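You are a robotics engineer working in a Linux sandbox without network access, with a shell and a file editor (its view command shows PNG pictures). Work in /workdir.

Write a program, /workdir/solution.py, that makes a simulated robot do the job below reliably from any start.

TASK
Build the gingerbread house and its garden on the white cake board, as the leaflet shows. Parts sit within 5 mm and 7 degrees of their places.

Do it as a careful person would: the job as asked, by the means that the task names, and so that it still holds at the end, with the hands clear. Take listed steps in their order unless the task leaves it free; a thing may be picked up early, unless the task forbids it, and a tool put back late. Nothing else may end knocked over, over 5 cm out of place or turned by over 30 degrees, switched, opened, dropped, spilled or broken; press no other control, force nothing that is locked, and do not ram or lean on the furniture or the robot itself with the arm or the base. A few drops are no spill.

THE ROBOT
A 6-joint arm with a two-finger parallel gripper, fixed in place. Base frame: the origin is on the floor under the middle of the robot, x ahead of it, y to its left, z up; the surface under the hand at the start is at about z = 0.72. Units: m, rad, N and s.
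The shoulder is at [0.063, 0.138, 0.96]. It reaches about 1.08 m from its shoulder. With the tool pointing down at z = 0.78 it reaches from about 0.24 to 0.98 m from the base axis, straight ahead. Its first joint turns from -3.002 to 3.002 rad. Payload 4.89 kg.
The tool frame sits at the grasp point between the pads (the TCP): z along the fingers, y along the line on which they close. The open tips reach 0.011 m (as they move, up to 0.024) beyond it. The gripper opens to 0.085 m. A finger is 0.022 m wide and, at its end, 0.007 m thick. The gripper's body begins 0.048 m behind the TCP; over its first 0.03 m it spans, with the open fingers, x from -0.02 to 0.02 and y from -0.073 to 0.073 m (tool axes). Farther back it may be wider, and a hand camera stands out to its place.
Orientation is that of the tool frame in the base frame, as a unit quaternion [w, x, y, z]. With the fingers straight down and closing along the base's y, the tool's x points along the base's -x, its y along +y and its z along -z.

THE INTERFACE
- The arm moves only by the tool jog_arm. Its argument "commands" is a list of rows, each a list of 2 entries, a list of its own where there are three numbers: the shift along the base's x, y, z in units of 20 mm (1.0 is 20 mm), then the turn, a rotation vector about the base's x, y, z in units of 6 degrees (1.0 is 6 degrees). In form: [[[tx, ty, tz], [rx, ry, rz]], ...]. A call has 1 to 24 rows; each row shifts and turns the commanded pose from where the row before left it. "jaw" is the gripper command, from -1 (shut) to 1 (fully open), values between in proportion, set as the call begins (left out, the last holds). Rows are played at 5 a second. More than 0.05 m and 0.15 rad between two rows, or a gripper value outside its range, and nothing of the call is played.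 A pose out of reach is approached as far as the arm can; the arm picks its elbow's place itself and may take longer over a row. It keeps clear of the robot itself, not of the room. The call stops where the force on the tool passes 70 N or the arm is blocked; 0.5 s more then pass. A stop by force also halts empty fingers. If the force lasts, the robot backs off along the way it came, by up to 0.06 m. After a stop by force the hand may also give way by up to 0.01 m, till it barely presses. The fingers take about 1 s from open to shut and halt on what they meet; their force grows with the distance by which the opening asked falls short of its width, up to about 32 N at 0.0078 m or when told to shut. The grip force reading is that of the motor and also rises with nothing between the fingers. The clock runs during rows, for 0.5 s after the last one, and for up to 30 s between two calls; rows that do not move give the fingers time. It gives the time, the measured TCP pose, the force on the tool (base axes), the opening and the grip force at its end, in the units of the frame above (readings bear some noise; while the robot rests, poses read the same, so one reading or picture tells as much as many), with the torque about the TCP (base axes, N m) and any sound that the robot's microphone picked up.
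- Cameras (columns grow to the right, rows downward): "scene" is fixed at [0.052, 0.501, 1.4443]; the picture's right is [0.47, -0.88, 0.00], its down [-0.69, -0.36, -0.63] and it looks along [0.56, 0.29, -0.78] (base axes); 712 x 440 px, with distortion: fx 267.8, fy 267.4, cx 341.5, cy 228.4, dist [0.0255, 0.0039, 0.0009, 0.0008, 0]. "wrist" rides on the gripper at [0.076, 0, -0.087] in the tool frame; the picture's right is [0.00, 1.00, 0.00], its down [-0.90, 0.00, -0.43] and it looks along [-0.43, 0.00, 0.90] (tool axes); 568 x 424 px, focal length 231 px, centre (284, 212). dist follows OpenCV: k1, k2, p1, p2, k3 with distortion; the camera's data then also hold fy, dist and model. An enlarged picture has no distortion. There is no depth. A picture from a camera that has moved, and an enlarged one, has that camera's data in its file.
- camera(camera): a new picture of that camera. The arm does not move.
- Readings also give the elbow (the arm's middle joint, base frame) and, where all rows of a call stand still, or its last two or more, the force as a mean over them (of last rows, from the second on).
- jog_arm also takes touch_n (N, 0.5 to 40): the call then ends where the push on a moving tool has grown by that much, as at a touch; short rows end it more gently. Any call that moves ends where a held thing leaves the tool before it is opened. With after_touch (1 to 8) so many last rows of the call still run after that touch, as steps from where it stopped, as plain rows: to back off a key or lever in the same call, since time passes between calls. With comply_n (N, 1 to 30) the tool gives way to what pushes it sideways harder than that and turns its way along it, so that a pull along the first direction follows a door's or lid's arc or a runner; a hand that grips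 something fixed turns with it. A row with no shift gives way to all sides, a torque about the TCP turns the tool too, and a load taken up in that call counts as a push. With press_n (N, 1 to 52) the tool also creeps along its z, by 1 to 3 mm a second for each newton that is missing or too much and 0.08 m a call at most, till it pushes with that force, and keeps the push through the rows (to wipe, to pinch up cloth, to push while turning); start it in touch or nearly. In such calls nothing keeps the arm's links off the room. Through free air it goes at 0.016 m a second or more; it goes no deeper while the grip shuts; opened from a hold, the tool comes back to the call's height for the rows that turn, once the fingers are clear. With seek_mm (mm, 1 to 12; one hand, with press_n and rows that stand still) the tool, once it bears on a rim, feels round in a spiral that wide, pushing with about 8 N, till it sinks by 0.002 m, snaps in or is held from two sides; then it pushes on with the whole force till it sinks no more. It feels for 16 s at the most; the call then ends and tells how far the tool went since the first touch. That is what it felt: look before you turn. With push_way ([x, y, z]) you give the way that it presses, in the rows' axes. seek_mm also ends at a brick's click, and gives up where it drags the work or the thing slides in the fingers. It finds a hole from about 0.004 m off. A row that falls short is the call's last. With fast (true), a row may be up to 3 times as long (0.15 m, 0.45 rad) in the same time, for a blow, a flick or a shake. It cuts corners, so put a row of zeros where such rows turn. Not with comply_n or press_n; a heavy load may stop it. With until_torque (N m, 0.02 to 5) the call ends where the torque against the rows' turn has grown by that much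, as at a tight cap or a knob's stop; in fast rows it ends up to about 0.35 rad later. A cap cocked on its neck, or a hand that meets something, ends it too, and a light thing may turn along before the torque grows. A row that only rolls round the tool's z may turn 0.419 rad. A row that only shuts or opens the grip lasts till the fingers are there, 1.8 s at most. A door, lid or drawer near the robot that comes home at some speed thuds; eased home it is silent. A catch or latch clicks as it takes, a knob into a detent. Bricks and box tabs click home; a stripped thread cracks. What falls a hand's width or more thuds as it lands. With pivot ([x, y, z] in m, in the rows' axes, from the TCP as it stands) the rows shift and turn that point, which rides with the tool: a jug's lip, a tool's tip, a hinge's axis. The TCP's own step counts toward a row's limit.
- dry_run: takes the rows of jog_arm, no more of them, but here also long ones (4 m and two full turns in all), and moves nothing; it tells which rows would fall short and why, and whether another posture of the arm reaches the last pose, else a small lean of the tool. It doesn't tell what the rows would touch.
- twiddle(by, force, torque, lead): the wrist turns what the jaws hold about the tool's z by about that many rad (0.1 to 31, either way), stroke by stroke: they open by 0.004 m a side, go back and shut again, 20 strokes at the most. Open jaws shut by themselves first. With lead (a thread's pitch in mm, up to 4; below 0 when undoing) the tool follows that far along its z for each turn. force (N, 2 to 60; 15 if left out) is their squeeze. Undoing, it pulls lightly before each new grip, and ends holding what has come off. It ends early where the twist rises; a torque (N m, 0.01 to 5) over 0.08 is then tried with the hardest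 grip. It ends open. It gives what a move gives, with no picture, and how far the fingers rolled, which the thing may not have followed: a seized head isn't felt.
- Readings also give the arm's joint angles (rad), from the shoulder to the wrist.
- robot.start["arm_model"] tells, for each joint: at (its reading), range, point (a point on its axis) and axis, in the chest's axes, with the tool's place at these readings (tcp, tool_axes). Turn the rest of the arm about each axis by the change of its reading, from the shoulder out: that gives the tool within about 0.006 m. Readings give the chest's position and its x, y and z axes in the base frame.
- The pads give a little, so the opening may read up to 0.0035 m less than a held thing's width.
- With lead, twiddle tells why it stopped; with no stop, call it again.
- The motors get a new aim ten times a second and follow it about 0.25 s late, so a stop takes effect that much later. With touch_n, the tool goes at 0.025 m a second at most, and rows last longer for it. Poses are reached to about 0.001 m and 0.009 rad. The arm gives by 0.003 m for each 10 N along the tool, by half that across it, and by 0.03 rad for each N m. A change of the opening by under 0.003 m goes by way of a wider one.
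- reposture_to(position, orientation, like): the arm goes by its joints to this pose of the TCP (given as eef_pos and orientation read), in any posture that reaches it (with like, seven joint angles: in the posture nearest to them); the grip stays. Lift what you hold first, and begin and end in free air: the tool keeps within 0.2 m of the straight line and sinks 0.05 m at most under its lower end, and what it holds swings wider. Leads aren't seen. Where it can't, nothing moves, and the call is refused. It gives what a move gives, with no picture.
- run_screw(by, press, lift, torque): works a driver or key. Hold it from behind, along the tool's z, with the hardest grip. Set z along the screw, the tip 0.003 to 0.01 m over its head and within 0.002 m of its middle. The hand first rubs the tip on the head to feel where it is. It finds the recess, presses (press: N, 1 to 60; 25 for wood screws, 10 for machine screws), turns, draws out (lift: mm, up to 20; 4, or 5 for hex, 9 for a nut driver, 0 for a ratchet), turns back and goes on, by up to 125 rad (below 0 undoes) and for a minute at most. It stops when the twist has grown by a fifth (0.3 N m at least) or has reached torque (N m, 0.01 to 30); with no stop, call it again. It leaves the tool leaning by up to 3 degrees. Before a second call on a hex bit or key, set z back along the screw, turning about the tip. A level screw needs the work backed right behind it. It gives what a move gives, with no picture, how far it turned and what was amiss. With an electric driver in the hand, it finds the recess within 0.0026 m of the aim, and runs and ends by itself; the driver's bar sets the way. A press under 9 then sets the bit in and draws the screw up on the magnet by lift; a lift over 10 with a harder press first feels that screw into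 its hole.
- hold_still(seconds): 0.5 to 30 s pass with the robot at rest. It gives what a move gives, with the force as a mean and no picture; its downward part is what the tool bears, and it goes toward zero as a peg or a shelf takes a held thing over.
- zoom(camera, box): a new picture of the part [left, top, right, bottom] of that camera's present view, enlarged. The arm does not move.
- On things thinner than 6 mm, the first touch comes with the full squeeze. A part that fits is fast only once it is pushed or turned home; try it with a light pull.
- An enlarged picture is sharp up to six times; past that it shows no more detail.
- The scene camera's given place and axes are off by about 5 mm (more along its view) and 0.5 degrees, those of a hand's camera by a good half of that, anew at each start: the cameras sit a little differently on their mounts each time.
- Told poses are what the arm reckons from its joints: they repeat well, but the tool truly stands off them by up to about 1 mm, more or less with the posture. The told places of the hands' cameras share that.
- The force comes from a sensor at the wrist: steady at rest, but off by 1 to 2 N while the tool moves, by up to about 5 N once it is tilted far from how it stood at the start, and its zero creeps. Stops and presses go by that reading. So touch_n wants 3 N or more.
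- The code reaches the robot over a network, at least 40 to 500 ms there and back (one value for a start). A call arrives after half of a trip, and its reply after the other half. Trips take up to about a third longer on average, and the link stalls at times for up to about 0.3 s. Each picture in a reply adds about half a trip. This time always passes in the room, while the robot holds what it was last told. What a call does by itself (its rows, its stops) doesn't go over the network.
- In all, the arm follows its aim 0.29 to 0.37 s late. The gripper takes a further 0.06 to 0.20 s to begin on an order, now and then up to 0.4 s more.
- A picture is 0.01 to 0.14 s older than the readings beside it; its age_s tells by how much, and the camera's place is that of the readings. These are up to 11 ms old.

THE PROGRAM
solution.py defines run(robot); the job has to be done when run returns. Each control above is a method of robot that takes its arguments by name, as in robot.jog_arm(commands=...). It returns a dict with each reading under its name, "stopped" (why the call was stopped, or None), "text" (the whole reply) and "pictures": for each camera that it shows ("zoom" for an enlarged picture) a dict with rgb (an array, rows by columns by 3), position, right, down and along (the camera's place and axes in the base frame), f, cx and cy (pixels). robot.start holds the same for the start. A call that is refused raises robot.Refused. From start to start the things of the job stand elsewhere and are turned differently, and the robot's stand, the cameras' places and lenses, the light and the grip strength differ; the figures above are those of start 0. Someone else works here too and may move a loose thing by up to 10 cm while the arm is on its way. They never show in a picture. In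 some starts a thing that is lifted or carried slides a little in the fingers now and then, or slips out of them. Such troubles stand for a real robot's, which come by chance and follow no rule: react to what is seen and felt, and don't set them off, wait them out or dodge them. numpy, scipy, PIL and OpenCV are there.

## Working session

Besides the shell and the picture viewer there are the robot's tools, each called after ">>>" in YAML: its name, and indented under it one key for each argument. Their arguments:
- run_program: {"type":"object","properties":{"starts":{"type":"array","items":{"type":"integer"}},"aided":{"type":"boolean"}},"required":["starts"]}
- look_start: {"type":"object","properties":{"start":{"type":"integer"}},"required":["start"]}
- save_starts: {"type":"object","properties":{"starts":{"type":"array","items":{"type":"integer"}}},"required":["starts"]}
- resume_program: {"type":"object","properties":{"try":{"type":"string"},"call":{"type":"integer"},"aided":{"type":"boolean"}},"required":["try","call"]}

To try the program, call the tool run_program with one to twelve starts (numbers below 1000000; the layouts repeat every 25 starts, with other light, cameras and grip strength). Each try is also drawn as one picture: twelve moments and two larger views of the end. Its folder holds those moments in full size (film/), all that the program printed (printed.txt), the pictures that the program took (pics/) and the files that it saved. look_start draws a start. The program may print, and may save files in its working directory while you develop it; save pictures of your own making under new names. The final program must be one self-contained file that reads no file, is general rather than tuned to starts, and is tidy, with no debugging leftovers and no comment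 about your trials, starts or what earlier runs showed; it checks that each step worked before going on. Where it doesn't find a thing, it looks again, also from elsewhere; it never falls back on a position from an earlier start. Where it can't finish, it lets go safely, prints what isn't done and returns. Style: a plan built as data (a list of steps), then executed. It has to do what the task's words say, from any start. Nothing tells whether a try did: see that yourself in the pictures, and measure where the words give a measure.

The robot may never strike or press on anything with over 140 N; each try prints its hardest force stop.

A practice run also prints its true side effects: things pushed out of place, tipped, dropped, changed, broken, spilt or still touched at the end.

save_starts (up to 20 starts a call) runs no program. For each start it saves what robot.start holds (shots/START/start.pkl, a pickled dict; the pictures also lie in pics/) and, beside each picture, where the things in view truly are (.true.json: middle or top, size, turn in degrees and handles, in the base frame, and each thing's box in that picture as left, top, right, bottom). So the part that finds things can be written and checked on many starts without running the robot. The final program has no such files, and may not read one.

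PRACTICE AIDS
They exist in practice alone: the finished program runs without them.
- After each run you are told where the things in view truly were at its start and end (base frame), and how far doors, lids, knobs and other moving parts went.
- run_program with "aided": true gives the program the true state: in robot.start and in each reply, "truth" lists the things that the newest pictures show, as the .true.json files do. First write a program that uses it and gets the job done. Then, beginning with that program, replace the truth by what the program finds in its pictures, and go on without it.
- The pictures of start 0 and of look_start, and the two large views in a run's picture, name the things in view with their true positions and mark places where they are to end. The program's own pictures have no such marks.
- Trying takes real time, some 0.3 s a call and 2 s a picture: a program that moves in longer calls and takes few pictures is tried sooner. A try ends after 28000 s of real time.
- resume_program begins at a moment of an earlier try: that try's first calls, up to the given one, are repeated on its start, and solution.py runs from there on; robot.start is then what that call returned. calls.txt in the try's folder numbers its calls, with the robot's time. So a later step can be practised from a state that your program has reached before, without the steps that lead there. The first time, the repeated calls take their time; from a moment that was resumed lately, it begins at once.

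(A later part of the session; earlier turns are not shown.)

```bash
cd /workdir; cat src/b_parts.py src/b_plan.py src/b_robot.py src/g_look.py
```

```text
# ---------------------------------------------------------------- the kit (mm)

BOARD_THICK, TRAY_THICK, RAIL_HIGH = 18 * MM, 9 * MM, 9 * MM
SLOT_DEEP, SLOT_WIDE, HOLE_DEEP, WELL_DEEP = 14, 6.65, 13, 5
PITCH = 40 * DEG
RIDGE = 105 - SLOT_DEEP

SLOTS = ([rectangle(100.7, SLOT_WIDE, (0, y)) for y in (-8, 78)]
         + [rectangle(SLOT_WIDE, 70.7, (x, 35)) for x in (-47, 47)]
         + [rectangle(26.7, SLOT_WIDE, (x, -30)) for x in (-106, 106)]
         + [rectangle(60.7, SLOT_WIDE, (x, -92)) for x in (-85, 85)])
HOLES = [circle(2.96, (x, 75), 12) for x in (-112, 112)]
WELLS = [circle(9.77, (x, y), 16) for x in (-22, 22) for y in (-50, -88)]
BOARD_EDGE = rectangle(280.25, 220.25, corner=18)
TRAY_EDGE = rectangle(260, 280, corner=16)
RACK_GROOVES, MAT_GROOVES = [(236, 0, y) for y in (-110, -45, 30, 105)], [(144, -46, 105)]     # length, x, y


def rails(grooves):
    return [slab(rectangle(length, 6, (x, y + side)), 0, RAIL_HIGH / MM, None)
            for length, x, y in grooves for side in (-6.75, 6.75)]


def down_the_middle(grooves, gap):
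    """Points along grooves, in metres."""
    return np.array([(x + along, y, 0) for length, x, y in grooves for along in np.arange(15 - length / 2, length / 2 - 14, gap)]) * MM


@dataclass(eq=False)
class Shape:
    """A kind of thing. Its origin is the middle of its underside; boards have theirs on top."""
    name: str
    solids: list
    flat: bool = False      # a biscuit that stands in a slot
    round: bool = False     # the same all round its z

    def __post_init__(self):
        self.colour = self.solids[0].colour
        self.corners = np.vstack([solid.points for solid in self.solids])
        self.high = self.corners[:, 2].max()
        self.half_base = self.corners[self.corners[:, 2] < self.corners[:, 2].min() + MM, 0].max()
        self.middle = (self.corners.min(0) + self.corners.max(0)) / 2
        self.body = (self.solids[0].points.min(0) + self.solids[0].points.max(0)) / 2
        self.radius = np.linalg.norm(self.corners - self.middle, axis=1).max()
        self.clouds = [solid.cloud(3 * MM if np.ptp(solid.points, axis=0).max() < 0.25 else 0.03) for solid in self.solids]
        self.cloud = np.vstack(self.clouds)
        self.sketch, self.flesh = scattered(self.cloud, 120), scattered(self.clouds[0], 60)


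def biscuit(name, colour, half_outline):
    return Shape(name, [upright(half_outline, 6, colour)], flat=True)


def gumdrop(colour):
    profile = [(7.8, 0), (8.9, 1.3), (8.9, 12.5), (7.7, 15.9), (5.8, 18.7), (0.5, 20)]
    return Shape(colour + " gumdrop", [lathe(profile, colour)], round=True)


GABLE = biscuit("gable", "brown", [(48.5, 0), (50, 1.5), (50, 38.2), (57.9, 44.8), (69.2, 58.3), (63.7, 63.1),
                                    (57.5, 56.7), (0, 105)])
WALL = biscuit("wall", "brown", [(33.5, 0), (35, 1.5), (35, 14), (39, 14), (39, 60)])
FENCE = biscuit("fence", "brown", [(28.5, 0), (30, 1.5), (30, 37.1), (22.5, 44), (15, 37.1), (7.5, 44), (0, 37.1)])
FOOT = biscuit("tree foot", "green", [(11.5, 0), (13, 1.5), (13, 20.5), (24.7, 20.5), (12.7, 38.5), (19.7, 38.5),
                                      (9.7, 55.5), (13.5, 55.5), (8, 67), (4.9, 67), (3.4, 65.5), (3.4, 43.2)])
TIP = biscuit("tree tip", "green", [(0, 29.3), (3.4, 29.3), (3.4, 1.5), (4.9, 0), (13, 0), (13, 6.2), (25, 6.2),
                                    (12.7, 24.5), (19.7, 24.5), (9.8, 41.5), (14.7, 41.5), (5.8, 59.5), (8.7, 59.5),
                                    (0, 75)])
ROOF = Shape("roof", [slab(rectangle(74, 120), 0, 6, "brown", 0.6),
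                      lathe([(9, 6), (9, 17), (7.5, 19)], "red")])
CHIMNEY = Shape("chimney", [upright([(0, 12.8), (16.9, 0), (16.9, 39)], 22.3, "brown", 0.3),
                            slab(rectangle(33.9, 22.4), 39, 43.2, "white", 0.6)])
BALL, BALL_AT = 11, 61
LOLLIPOP = Shape("lollipop", [lathe([(BALL * np.sin(a), BALL_AT - BALL * np.cos(a))
                                     for a in np.linspace(0.2, 3.1, 13)], "pink"),
                              lathe([(2, 0), (2.5, 0.5), (2.5, 49.4)], "white")], round=True)
GUMDROPS = {colour: gumdrop(colour) for colour in ("red", "yellow", "orange", "purple")}
KIT = {GABLE: 2, WALL: 2, ROOF: 2, CHIMNEY: 1, LOLLIPOP: 2, FOOT: 2, TIP: 2, FENCE: 2, **dict.fromkeys(GUMDROPS.values(), 1)}

BOARD = Shape("cake board", [slab(BOARD_EDGE, -BOARD_THICK / MM, 0, "white")])
RACK = Shape("cream board", [slab(TRAY_EDGE, -TRAY_THICK / MM, 0, "white")] + rails(RACK_GROOVES))
MAT = Shape("pink board", [slab(TRAY_EDGE, -TRAY_THICK / MM, 0, "mat")] + rails(MAT_GROOVES)
            + [lathe([(8.5, 0), (8.5, 16)], None, (x, 105)) for x in (58, 111)])
GROOVES = {RACK: RACK_GROOVES, MAT: MAT_GROOVES}
LEAFLET = Shape("leaflet", [upright([(210, 0), (210, 297)], 4, "white", 0)])
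LEAFLET_LEAN = 26 * DEG

# The ways in which each part can rest: how it is tipped from upright, and the angle after which a turn repeats it.
ON_FACE, ON_SIDE, ON_HEAD = turn(np.pi / 2, 0, 0), turn(0, np.pi / 2, 0), turn(np.pi, 0, 0)
RESTS = {shape: [(np.eye(4), np.pi), (ON_FACE, 2 * np.pi)] for shape in (GABLE, WALL, FOOT, TIP, FENCE)}
RESTS[ROOF] = [(np.eye(4), np.pi)]
RESTS[CHIMNEY] = [(np.eye(4), np.pi), (ON_FACE, 2 * np.pi), (ON_SIDE, 2 * np.pi), (ON_HEAD, np.pi)]
RESTS[LOLLIPOP] = [(turn(0, np.arccos((BALL - 2.5) / BALL_AT), 0), 2 * np.pi)]
RESTS.update({shape: [(np.eye(4), 0), (ON_SIDE, 2 * np.pi)] for shape in GUMDROPS.values()})


def resting(shape, tipped):
    """The pose of a shape that lies so on z = 0, with the middle of its coloured body over the origin."""
    middle = carry(tipped, shape.body)
    return shift(-middle[0], -middle[1], -carry(tipped, shape.corners)[:, 2].min()) @ tipped


def squared(shape, pose):
    """The same pose; but a round thing that lies is spun to have its y level, a biscuit to have it upward."""
    if pose[2, 2] > 0.9 or not (shape.round or shape.flat):
        return pose
    return pose @ turn(0, 0, heading(pose[2, :2]) if shape.round else np.pi * (pose[2, 1] < 0))


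def spins(shape):
    """The turns that leave a shape as it was."""
    return [turn(0, 0, angle) for angle in np.arange(0, 360, 15 if shape.round else 180) * DEG]


# ---------------------------------------------------------------- the plan

@dataclass(eq=False)
class Step:
    name: str
    shape: Shape
    place: np.ndarray       # the part's pose on the cake board, or on the part that it slides over
    socket: float = 0.0     # how far it sinks into a slot, hole or well
    needs: tuple = ()       # the steps whose parts it rests on or covers
    over: str = None        # the step whose part it slides over


def seat(name, shape, x, y, socket, yaw=0):
    return Step(name, shape, shift(x * MM, y * MM, -socket * MM) @ turn(0, 0, yaw * DEG), socket * MM)


def roof(name, side):
    place = shift(0, 35 * MM, RIDGE * MM) @ turn(0, side * PITCH, 0) @ shift(side * 37.5 * MM, 0, 0)
    return Step(name, ROOF, place, needs=("back gable", "front gable", "left wall", "right wall"))


def tree_tip(name, foot):
    return Step(name, TIP, shift(0, 0, SLOT_DEEP * MM) @ turn(0, 0, np.pi / 2), 23 * MM, (foot,), foot)


PLAN = [
    seat("back gable", GABLE, 0, 78, SLOT_DEEP),
    seat("front gable", GABLE, 0, -8, SLOT_DEEP),
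    seat("left wall", WALL, -47, 35, SLOT_DEEP, 90),
    seat("right wall", WALL, 47, 35, SLOT_DEEP, 90),
    roof("left roof", -1),
    roof("right roof", 1),
    Step("chimney", CHIMNEY, shift(0, 35 * MM, 86.5 * MM), needs=("left roof", "right roof")),
    seat("left lollipop", LOLLIPOP, -112, 75, HOLE_DEEP),
    seat("right lollipop", LOLLIPOP, 112, 75, HOLE_DEEP),
    seat("left tree foot", FOOT, -106, -30, SLOT_DEEP),
    seat("right tree foot", FOOT, 106, -30, SLOT_DEEP),
    tree_tip("left tree tip", "left tree foot"),
    tree_tip("right tree tip", "right tree foot"),
    seat("red gumdrop", GUMDROPS["red"], -22, -50, WELL_DEEP),
    seat("yellow gumdrop", GUMDROPS["yellow"], 22, -50, WELL_DEEP),
    seat("orange gumdrop", GUMDROPS["orange"], -22, -88, WELL_DEEP),
    seat("purple gumdrop", GUMDROPS["purple"], 22, -88, WELL_DEEP),
    seat("left fence", FENCE, -85, -92, SLOT_DEEP),
    seat("right fence", FENCE, 85, -92, SLOT_DEEP),
]


def nearest_spin(shape, goal, pose):
    """The goal, spun to the likeness of it that is nearest to a pose."""
    if shape.round:
        return frame(swing(pose[:3, 2], goal[:3, 2])[:3, :3] @ pose[:3, :3], goal[:3, 3])
    return min((goal @ spin for spin in spins(shape)), key=lambda spun: np.linalg.norm(offset(spun, pose)[3:]))


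def error_of(shape, pose, goal):
    """How far a part's middle is from where it would be at the goal, and by what angle it is turned."""
    goal = nearest_spin(shape, goal, pose)
    distance = np.linalg.norm(carry(pose, shape.middle) - carry(goal, shape.middle))
    return distance, np.linalg.norm(offset(goal, pose)[3:])


def sits_right(shape, pose, goal):
    """Biscuits have to be home, as other parts rest on them; a lollipop leans in its hole."""
    distance, angle = error_of(shape, pose, goal)
    most_mm, most_degrees = (2.7, 3.2) if shape.flat else (6, 8) if shape is LOLLIPOP else (3.8, 6)
    return distance < most_mm * MM and angle < most_degrees * DEG


# ---------------------------------------------------------------- the robot's shape

CAMERA = frame(Rotation.from_matrix(np.array([[0, -0.9026, -0.4305], [1, 0, 0], [0, -0.4305, 0.9026]])).as_matrix(),
               (0.0765, 0, -0.0866))
WIDE_FOCAL, WIDE_SIZE = 231.1, np.array([568, 424])
POINT_DOWN = frame(np.diag([-1.0, 1.0, -1.0]))
FULL_OPENING = 85 * MM


def tip_reach(opening):
    """How far the fingertips stand beyond the TCP; they swing forward as they shut."""
    return np.sqrt((57.5 * MM) ** 2 - (opening / 2 - 5.5 * MM) ** 2) - 33 * MM


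@lru_cache(maxsize=64)
def gripper_balls(opening):
    """Balls (x, y, z, radius in the tool's frame) that fill out the fingers, their links and the palm."""
    half, tip = opening / 2 / MM, tip_reach(opening) / MM
    lever = 0.8 * (1 - opening / FULL_OPENING)
    pivot, knuckle = (half + 7.7, tip - 44.5), (half + 25.7, tip - 51)
    crank = (30.6 + 31.7 * np.cos(lever - 0.12), -83.5 + 31.7 * np.sin(lever - 0.12))
    links = [((half + 3.75, tip - 3.75), (half + 3.75, tip - 34), 11, 3.75),
             ((half + 10.5, tip - 15), (half + 11, tip - 42), 8, 3.75),
             (pivot, knuckle, 15, 6), (pivot, (13.2, -77.5), 19.5, 6.5), (knuckle, crank, 15, 6),
             (crank, (30.6, -83.5), 15, 7), ((28, -78), (0, -78), 30, 12)]
    balls = []
    for start, end, wide, radius in links:
        for y, z in np.linspace(start, end, int(np.linalg.norm(np.subtract(end, start)) / radius / 1.2) + 2):
            for x in np.linspace(radius - wide, wide - radius, int((wide - radius) / radius / 0.65) + 2):
                balls += [(x, y, z, radius), (x, -y, z, radius)]
    return np.array(balls) * MM


@lru_cache(maxsize=64)
def hand_balls(opening):
    """The gripper's balls, with the fingertips' corners, the camera and the wrist."""
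    corners = [(x * 11 * MM, y * (opening / 2 + out), tip_reach(opening), 0)
               for x in (-1, 1) for y in (-1, 1) for out in (0, 7 * MM)]
    body = [(83, 0, -100, 33), (52, 0, -112, 24), (0, 0, -102, 43), (0, 0, -130, 43), (0, 0, -165, 48),
            (0, 0, -205, 50), (0, 0, -245, 55), (0, 0, -275, 50)]
    return np.vstack([gripper_balls(opening), corners, np.array(body) * MM])


AXIS, SHOULDER_HIGH = np.array([0.06, 0.0, 0.0]), 0.96
UPPER_ARM, FOREARM, SIDEWAYS, WRIST, HAND = 0.425, 0.392, 0.134, 0.1, 0.2421
JOINT_RANGE = np.array([(-2.9, 2.9), (-1.6, 1.9), (0.25, 2.6), (-1.05, 4.6), (0.5, 2.64), (-2.93, 2.93)])


def skeleton(joints):
    """The tool's pose at six joint angles, and the chain of joints from the shoulder to the hand."""
    base, shoulder, elbow, pitch, yaw, roll = joints
    ahead, side = level(base), level(base + np.pi / 2)
    chain = [AXIS + SHOULDER_HIGH * UP]
    for length, lean in ((UPPER_ARM, shoulder), (FOREARM, shoulder + elbow)):
        chain.append(chain[-1] + length * (np.sin(lean) * ahead + np.cos(lean) * UP))
    droop = shoulder + elbow - pitch
    link = np.cos(droop) * ahead - np.sin(droop) * UP
    chain += [chain[-1] + SIDEWAYS * side, chain[-1] + SIDEWAYS * side + WRIST * link]
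    z = np.cos(yaw) * side + np.sin(yaw) * np.cross(side, link)
    x = -np.cos(roll) * link - np.sin(roll) * np.cross(z, link)
    return frame(np.column_stack([x, np.cross(z, x), z]), chain[-1] + HAND * z), np.array(chain)


def joints_for(tool):
    """The six joint angles that reach a pose with the elbow up, or None."""
    x, z = tool[:3, 0], tool[:3, 2]
    hub = tool[:3, 3] - HAND * z - AXIS - SHOULDER_HIGH * UP
    out = np.hypot(*hub[:2])
    if out < 2 * SIDEWAYS:
        return None
    base = heading(hub) - np.arcsin(SIDEWAYS / out)
    ahead, side = level(base), level(base + np.pi / 2)
    link = unit(np.cross(z, side))
    far, high = (hub - WRIST * link) @ ahead, hub[2] - WRIST * link[2]
    elbow = np.arccos(np.clip((far ** 2 + high ** 2 - UPPER_ARM ** 2 - FOREARM ** 2) / (2 * UPPER_ARM * FOREARM), -1, 1))
    shoulder = np.arctan2(far, high) - np.arctan2(FOREARM * np.sin(elbow), UPPER_ARM + FOREARM * np.cos(elbow))
    joints = np.array([base, shoulder, elbow, shoulder + elbow - np.arctan2(-link[2], link @ ahead),
                       np.arccos(np.clip(z @ side, -1, 1)), np.arctan2(np.cross(x, link) @ z, -link @ x)])
    return joints if ((joints > JOINT_RANGE[:, 0]) & (joints < JOINT_RANGE[:, 1])).all() else None


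# ---------------------------------------------------------------- looking round

def disc(middle, radius):
    return middle + np.c_[circle(radius, corners=8), np.zeros(8)]


class Surveyor:
    """Moves the hand about and keeps the scene up to date."""

    def __init__(self, robot):
        self.arm, self.scene = Arm(robot), Scene()
        self.fixed_camera, self.sweeps_left = robot.start["pictures"]["scene"], 4

    def travel(self, pose, load=None):
        obstacles, way = Obstacles(self.scene), (self.arm.aim, pose, self.arm.opening, load)
        route = obstacles.route(*way) or obstacles.route(*way, 2 * MM)
        if route is None:
            raise Trouble("no free way")
        if self.arm.follow(route):
            raise Trouble(self.arm.stopped)
        self.arm.trim()

    def look(self, point, radius=None, distance=0.4, bearing=None, dip=60 * DEG, thing=None):
        """A view of a point, enlarged to hold that radius: as nearly from the asked side as room and sight allow."""
        bearing = heading(point - AXIS) if bearing is None else bearing
        obstacles, others, options = Obstacles(self.scene), Obstacles(self.scene, thing), []
        for aside, steeper, farther in product((0, 20, -20, 45, -45, 75, -75, 110, -110), (0, -12, 12, 24), (1, 1.2, 1.5)):
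            pose = looking(point, distance * farther, bearing + aside * DEG, dip + steeper * DEG)
            cost = abs(aside) / 45 + abs(steeper) / 15 + (farther - 1) * 4
            if thing and joints_for(pose) is not None:
                cost += 6 * others.masked(thing, carry(pose, CAMERA[:3, 3]))
                cost += 3 * thing.standing * (1 - abs(level(bearing + aside * DEG) @ thing.pose[:3, 1]))
            options.append((cost, pose))
        for _, pose in sorted(options, key=lambda option: option[0]):
            if (min(obstacles.room(pose, opening, floor=0.05) for opening in (FULL_OPENING, self.arm.opening)) > 0.02
                    and obstacles.route(self.arm.aim, pose, self.arm.opening)):
                self.travel(pose)
                if self.arm.opening < FULL_OPENING - 5 * MM:
                    self.arm.grip(FULL_OPENING)
                if radius is None:
                    return self.arm.picture()
                return self.arm.picture(np.vstack([disc(point, radius), thing.corners if thing else point]))
        raise Trouble("no place to look from")

    def looks(self, *requests):
        """The views for those of the requests (arguments of look) that can be had."""
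        views = []
        for request in requests:
            with suppress(Trouble):
                views.append(self.look(*request))
        return views

    def first_sight_of_board(self):
        """Wide views, beginning where the fixed camera points, until one shows the cake board."""
        eye, along = np.array(self.fixed_camera["position"]), np.array(self.fixed_camera["along"])
        facing = heading(self.arm.pose[:3, 3] - AXIS)
        facing += np.clip(wrapped(heading(eye + along * (TABLE_TOP - eye[2]) / along[2] - AXIS) - facing), -30 * DEG, 30 * DEG)
        for aside, reach in ((0, 0.6), (20, 0.6), (-20, 0.6), (0, 0.75), (45, 0.6), (-35, 0.6), (75, 0.6)):
            point = AXIS + reach * level(facing + aside * DEG) + (TABLE_TOP + BOARD_THICK) * UP
            views = self.looks((point, None, 0.55, None, 65 * DEG))
            found = views and find_board(views, point, 0.5, np.arange(0, 360, 4) * DEG)
            if found:
                return found.pose
        raise Trouble("the cake board is not in sight")

    def survey(self):
        """Finds the cake board, calibrates the camera on it, and finds the furniture and the parts."""
        scene, lens = self.scene, self.arm.lens
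        scene.move_board(self.first_sight_of_board())
        middle = scene.board[:3, 3]
        ahead = heading(middle - AXIS)
        behind = frame(origin=middle) @ turn(0, 0, ahead - np.pi / 2)
        wide = self.looks(*[(carry(behind, (x, 0.16, 0)), None, 0.61, ahead, 52 * DEG) for x in (-0.2, 0, 0.2)])
        scene.move_board(fit_board(scene.board, wide, slack_of(5, (0.1, 0.1, 3)), (3, 1.5, 1)).pose)
        self.furnish(wide)
        scene.clutter = TRAY_THICK + GABLE.high + 0.01
        close = self.looks(*[(middle, 0.14, 0.28, ahead + aside * DEG, dip * DEG)
                             for aside, dip in ((60, 50), (30, 80), (0, 48), (-30, 80), (-60, 50))])
        sightings = {view: self.sight_board(view, {view: scene.hidden(view)}) for view in close + wide}
        sightings = {view: found.pose for view, found in sightings.items() if found}
        if len(sightings) < 4:
            raise Trouble("the cake board does not show well enough")
        board = calibrate(lens, sightings)
        scene.move_board(frame(origin=board[:3, 3]) @ turn(0, 0, heading(board[:3, 0])))
        scene.top = board[2, 3] - BOARD_THICK
        self.furnish(wide)
        for x, bearing in ((-0.25, 10), (0.25, -10), (0, 0)):
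            if len(scene.furniture) < 4 or scene.wall is None:
                wide += self.looks((carry(behind, (x, 0.05, 0)), 0.33, 0.52, ahead + bearing * DEG, 65 * DEG))
                self.furnish(wide)
        self.find_parts()
        scene.clutter = 0.0

    def follow_board(self, view, hidden, slack, reaches, span):
        """A fit of the cake board near where it was; the slots' floors can mislead it, so other starts are tried too."""
        board = self.scene.board
        board = patch_at(board[:3, 3], self.scene.top + BOARD_THICK) @ turn(0, 0, heading(board[:3, 0]))
        first = fit_board(board, [view], slack, reaches, hidden, True)
        starts = [board @ shift(x * span, y * span, 0) @ turn(0, 0, yaw * span / 0.12)
                  for x, y, yaw in product((0, -1, 1), repeat=3) if span and first.share < 0.85 and (x or y or yaw)]
        fits = [first] + [fit_board(start, [view], slack, reaches[-3:], hidden, True) for start in starts]
        return max(fits, key=lambda found: 1.12 * found.count + 3 if found is first else found.count)

    def sight_board(self, view, hidden):
        """The cake board in one view, even if it has been moved; or None."""
        found = self.follow_board(view, hidden, slack_of(4, (0.3, 0.3, 1.5)), (5, 3, 1.5, 0.7), 6 * MM)
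        if found.good(0.55, 25):
            return found
        return find_board([view], self.scene.board[:3, 3], 0.13, np.arange(0, 360, 3) * DEG, hidden)

    def furnish(self, views):
        """Finds the leaflet, the two parts boards and the wall in wide views."""
        scene = self.scene
        self.arm.lens.white = white_of(scene.board, views)
        scene.furniture = {BOARD: scene.furniture[BOARD]}
        hidden = {view: view.silhouette(BOARD.solids, scene.board, view.hand.copy()) for view in views}
        for shape in (LEAFLET, MAT, RACK):
            thing = find_leaflet(scene, views) if shape is LEAFLET else find_tray(shape, scene, views, hidden)
            if thing:
                scene.furniture[shape] = thing
                for view in views:
                    view.silhouette(shape.solids, thing.pose, hidden[view])
        scene.wall = find_wall(scene, views, hidden) if MAT in scene.furniture else None

    def find_parts(self):
        scene, table = self.scene, self.scene.table
        ahead = heading(table[:3, 1])
        stations = [(-0.3, 0.0, 25, 52), (-0.3, 0.0, -12, 50), (0.0, -0.06, 0, 68), (0.25, -0.04, -10, 62),
                    (0.42, -0.04, -35, 62), (0.44, 0.2, -20, 56), (0.2, 0.2, 5, 60)]
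        views = self.looks(*[(carry(table, (x, y, 0.02)), 0.2, 0.43, ahead + aside * DEG, dip * DEG) for x, y, aside, dip in stations])
        self.hunt(search(scene, views, table @ shift(0.05, 0.07, 0), (0.6, 0.36), 3 * MM, 0.6), KIT)

    def hunt(self, leads, shapes):
        """Looks closely at the leads, and then all over the table, till no part of those shapes is missing."""
        scene, tried = self.scene, []
        table = carry(scene.table, [(x, y, 0) for y in (-0.12, 0.06, 0.24) for x in (0.48, 0.3, 0.12, -0.06, -0.24, -0.42)])
        queue = [(point, 0.08) for point in leads[:6]] + [(point, 0.14) for point in table if self.sweeps_left > 0]
        while queue and any(scene.missing(shape) for shape in shapes):
            point, radius = queue.pop(0)
            self.sweeps_left -= (radius > 0.1) / len(table)
            if radius < 0.1 and any(np.linalg.norm(point - other) < 0.03 for other in tried):
                continue
            tried += [point] * (radius < 0.1)
            queue = [(lead, 0.08) for lead in self.search_round(point, radius)[:2] if len(tried) < 14] + queue

    def search_round(self, point, radius):
        """Looks at a spot from two sides for missing parts; returns the doubtful finds."""
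        point, ahead = np.r_[point[:2], self.scene.top + 0.02], heading(point - AXIS)
        views = self.looks(*[(point, radius, 0.16 + 1.2 * radius, ahead + aside * DEG, 55 * DEG) for aside in (30, -30)])
        return search(self.scene, views, patch_at(point, self.scene.top), (radius + 0.08,) * 2, 2.5 * MM, 0.52)

    def lose(self, thing):
        """Forgets where a part was and searches for it, first nearby."""
        self.scene.parts.remove(thing)
        self.hunt(self.search_round(thing.middle, 0.11 + thing.shape.radius / 2), [thing.shape])

    def sight(self, thing, slack, least):
        """Looks at a part from one side, if need be from two more; returns the best fit and its view.

        Round or fallen things are fitted to two views at once, as one leaves in doubt how they lie.
        """
        ahead, views, sightings = heading(thing.middle - AXIS), [], []
        at_once = 2 if thing.state == "loose" and (thing.shape.round or not thing.upright) else 1
        for aside, dip in ((0, 50), (55, 62), (-55, 62)):
            views.append(self.look(thing.middle, thing.shape.radius + 0.035, 0.19 + thing.shape.radius / 2,
                                   ahead + aside * DEG, dip * DEG, thing))
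            if len(views) >= at_once:
                found = refit(self.scene, thing, views[-at_once:], slack, (5, 3, 1.5, 0.6), guesses=other_poses(thing))
                sightings.append((found, views[-1]))
                if found.merit > least or found.sought > 20 and found.fill < 0.3:
                    break
        return max(sightings, key=lambda sighting: sighting[0].merit + 0.1 * sighting[0].fill)
```

```bash
cd /workdir; ls runs | tail -8; sed -n '/c244/,/c334/p' runs/033_start651/log.txt | cut -c1-250 | head -70
```

```text
032_start670
032_start671
032_start673
032_start674
033_start651
033_start654
033_start662
033_start663
STEP left tree foot c244 t456 real 593
   refit c247 tree foot merit 0.92 fill 1.00 n 279/300 moved [0.75, -0.09, 1.45] [0.1, 1.0, 0.1]
   plan cpu 1.8 from [666.0, 235.0, 732.0] up -0.00 lean 40>50 cost 6.82 hold [0.0, 22.7, 44.8] [180.0, 50.0, 90.0] PARK
   refit c253 tree foot merit 0.92 fill 1.00 n 279/298 moved [-0.37, -0.3, -0.1] [1.2, 0.3, 0.0]
      c256 t478 follow 1 {'jaw': 37.8} z 754.8 F [-0.5, 0.8, 1.2] open 39.9 sq 4.2 
      !! heard: thud
      c258 t483 follow 32 {} z 939.4 F [-1.1, 0.9, 1.1] open 41.1 sq 0.1 stopped in row 9: the held thing left the tool; the commanded pose is now the measured one
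   TROUBLE Trouble stopped in row 9: the held thing left the tool; the commanded pose is now the measured one
   search_round c266 [665.0, 234.0, 915.0] 0.13 found [('tree foot', [655.0, 235.0, 733.0])] leads 0
STEP left tree foot c266 t494 real 633
   refit c268 tree foot merit 0.92 fill 1.00 n 266/286 moved [0.51, 0.26, -0.88] [0.3, -0.6, 0.3]
   plan cpu 2.1 from [656.0, 235.0, 732.0] up -0.01 lean 40>50 cost 5.25 hold [0.0, 23.3, 45.2] [180.0, 50.0, 90.0] PARK
   refit c274 tree foot merit 0.92 fill 1.00 n 274/295 moved [-0.48, -0.09, -0.23] [1.4, -1.0, -0.3]
      c277 t515 follow 1 {'jaw': 37.8} z 754.5 F [1.0, 0.9, 0.9] open 39.9 sq 4.1 
      !! heard: thud
      c279 t523 follow 29 {} z 913.0 F [1.5, 1.5, 1.1] open 38.1 sq 0.1 stopped in row 24: the held thing left the tool; the commanded pose is now the measured on
   TROUBLE Trouble stopped in row 24: the held thing left the tool; the commanded pose is now the measured one
   search_round c287 [665.0, 235.0, 901.0] 0.13 found [('tree foot', [725.0, 245.0, 732.0])] leads 0
STEP left tree foot c287 t534 real 677
   refit c289 tree foot merit 0.85 fill 1.00 n 252/292 moved [-0.38, -0.29, 0.22] [0.5, -0.2, 0.3]
   plan cpu 10.7 from [725.0, 245.0, 732.0] up -0.01 lean 1>0 cost 5.80 hold [0.0, 20.2, 20.5] [90.0, 90.0, 0.0] PARK
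   refit c295 tree foot merit 0.96 fill 1.00 n 272/280 moved [0.22, 0.14, -0.59] [-0.3, -0.2, -0.3]
      c298 t563 follow 1 {'jaw': 47.8} z 751.2 F [0.7, 0.4, 1.2] open 50.1 sq 3.3 
   load c301 share 0.96 n 129 grip pt [-0.89, 0.15, 0.16] turn(tool) [-0.4, 0.1, 0.3] foot(world) [-0.25, 0.89, -0.14]
   steer c302 n 1 miss [-0.4, -0.75, -0.55] yaw -0.24 F [0.6, -0.0, 0.8] 
   lower c303 free at [0.3, -0.0, -0.8] F [0.3, 0.3, 1.3] sq 3.0
   lower c304 TOUCH at [0.4, -0.0, -1.0] F [0.4, 0.3, 1.0] sq 3.4
   FEEL True h -1.0
STEP left tree foot c306 t579 real 728
   refit c309 tree foot merit 0.90 fill 1.00 n 275/300 moved [0.92, -0.59, 0.99] [0.1, 0.6, -0.0]
   plan cpu 1.6 from [666.0, 234.0, 732.0] up 0.00 lean 40>50 cost 5.29 hold [0.0, 23.3, 45.2] [180.0, 50.0, 90.0] PARK
   refit c315 tree foot merit 0.90 fill 1.00 n 272/297 moved [-0.45, -0.06, -0.15] [1.1, 0.4, 0.0]
   TROUBLE Trouble the fingers did not get hold of its part
STEP left tree foot c320 t604 real 747
   refit c323 tree foot merit 0.88 fill 1.00 n 267/299 moved [-0.2, -0.73, 0.39] [-1.2, 0.0, -0.1]
   plan cpu 1.7 from [666.0, 233.0, 732.0] up -0.00 lean 40>50 cost 5.31 hold [0.0, 23.3, 45.2] [180.0, 50.0, 90.0] PARK
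   refit c329 tree foot merit 0.91 fill 1.00 n 274/297 moved [0.09, 0.23, -0.1] [1.3, 0.3, 0.0]
      c332 t629 follow 1 {'jaw': 37.8} z 755.1 F [-0.6, 0.6, 1.8] open 38.4 sq 1.1 stopped in row 1: the held thing left the tool; the commanded pose is now the measured one
   TROUBLE Trouble the fingers did not get hold of its part
STEP left tree foot c334 t632 real 768
```

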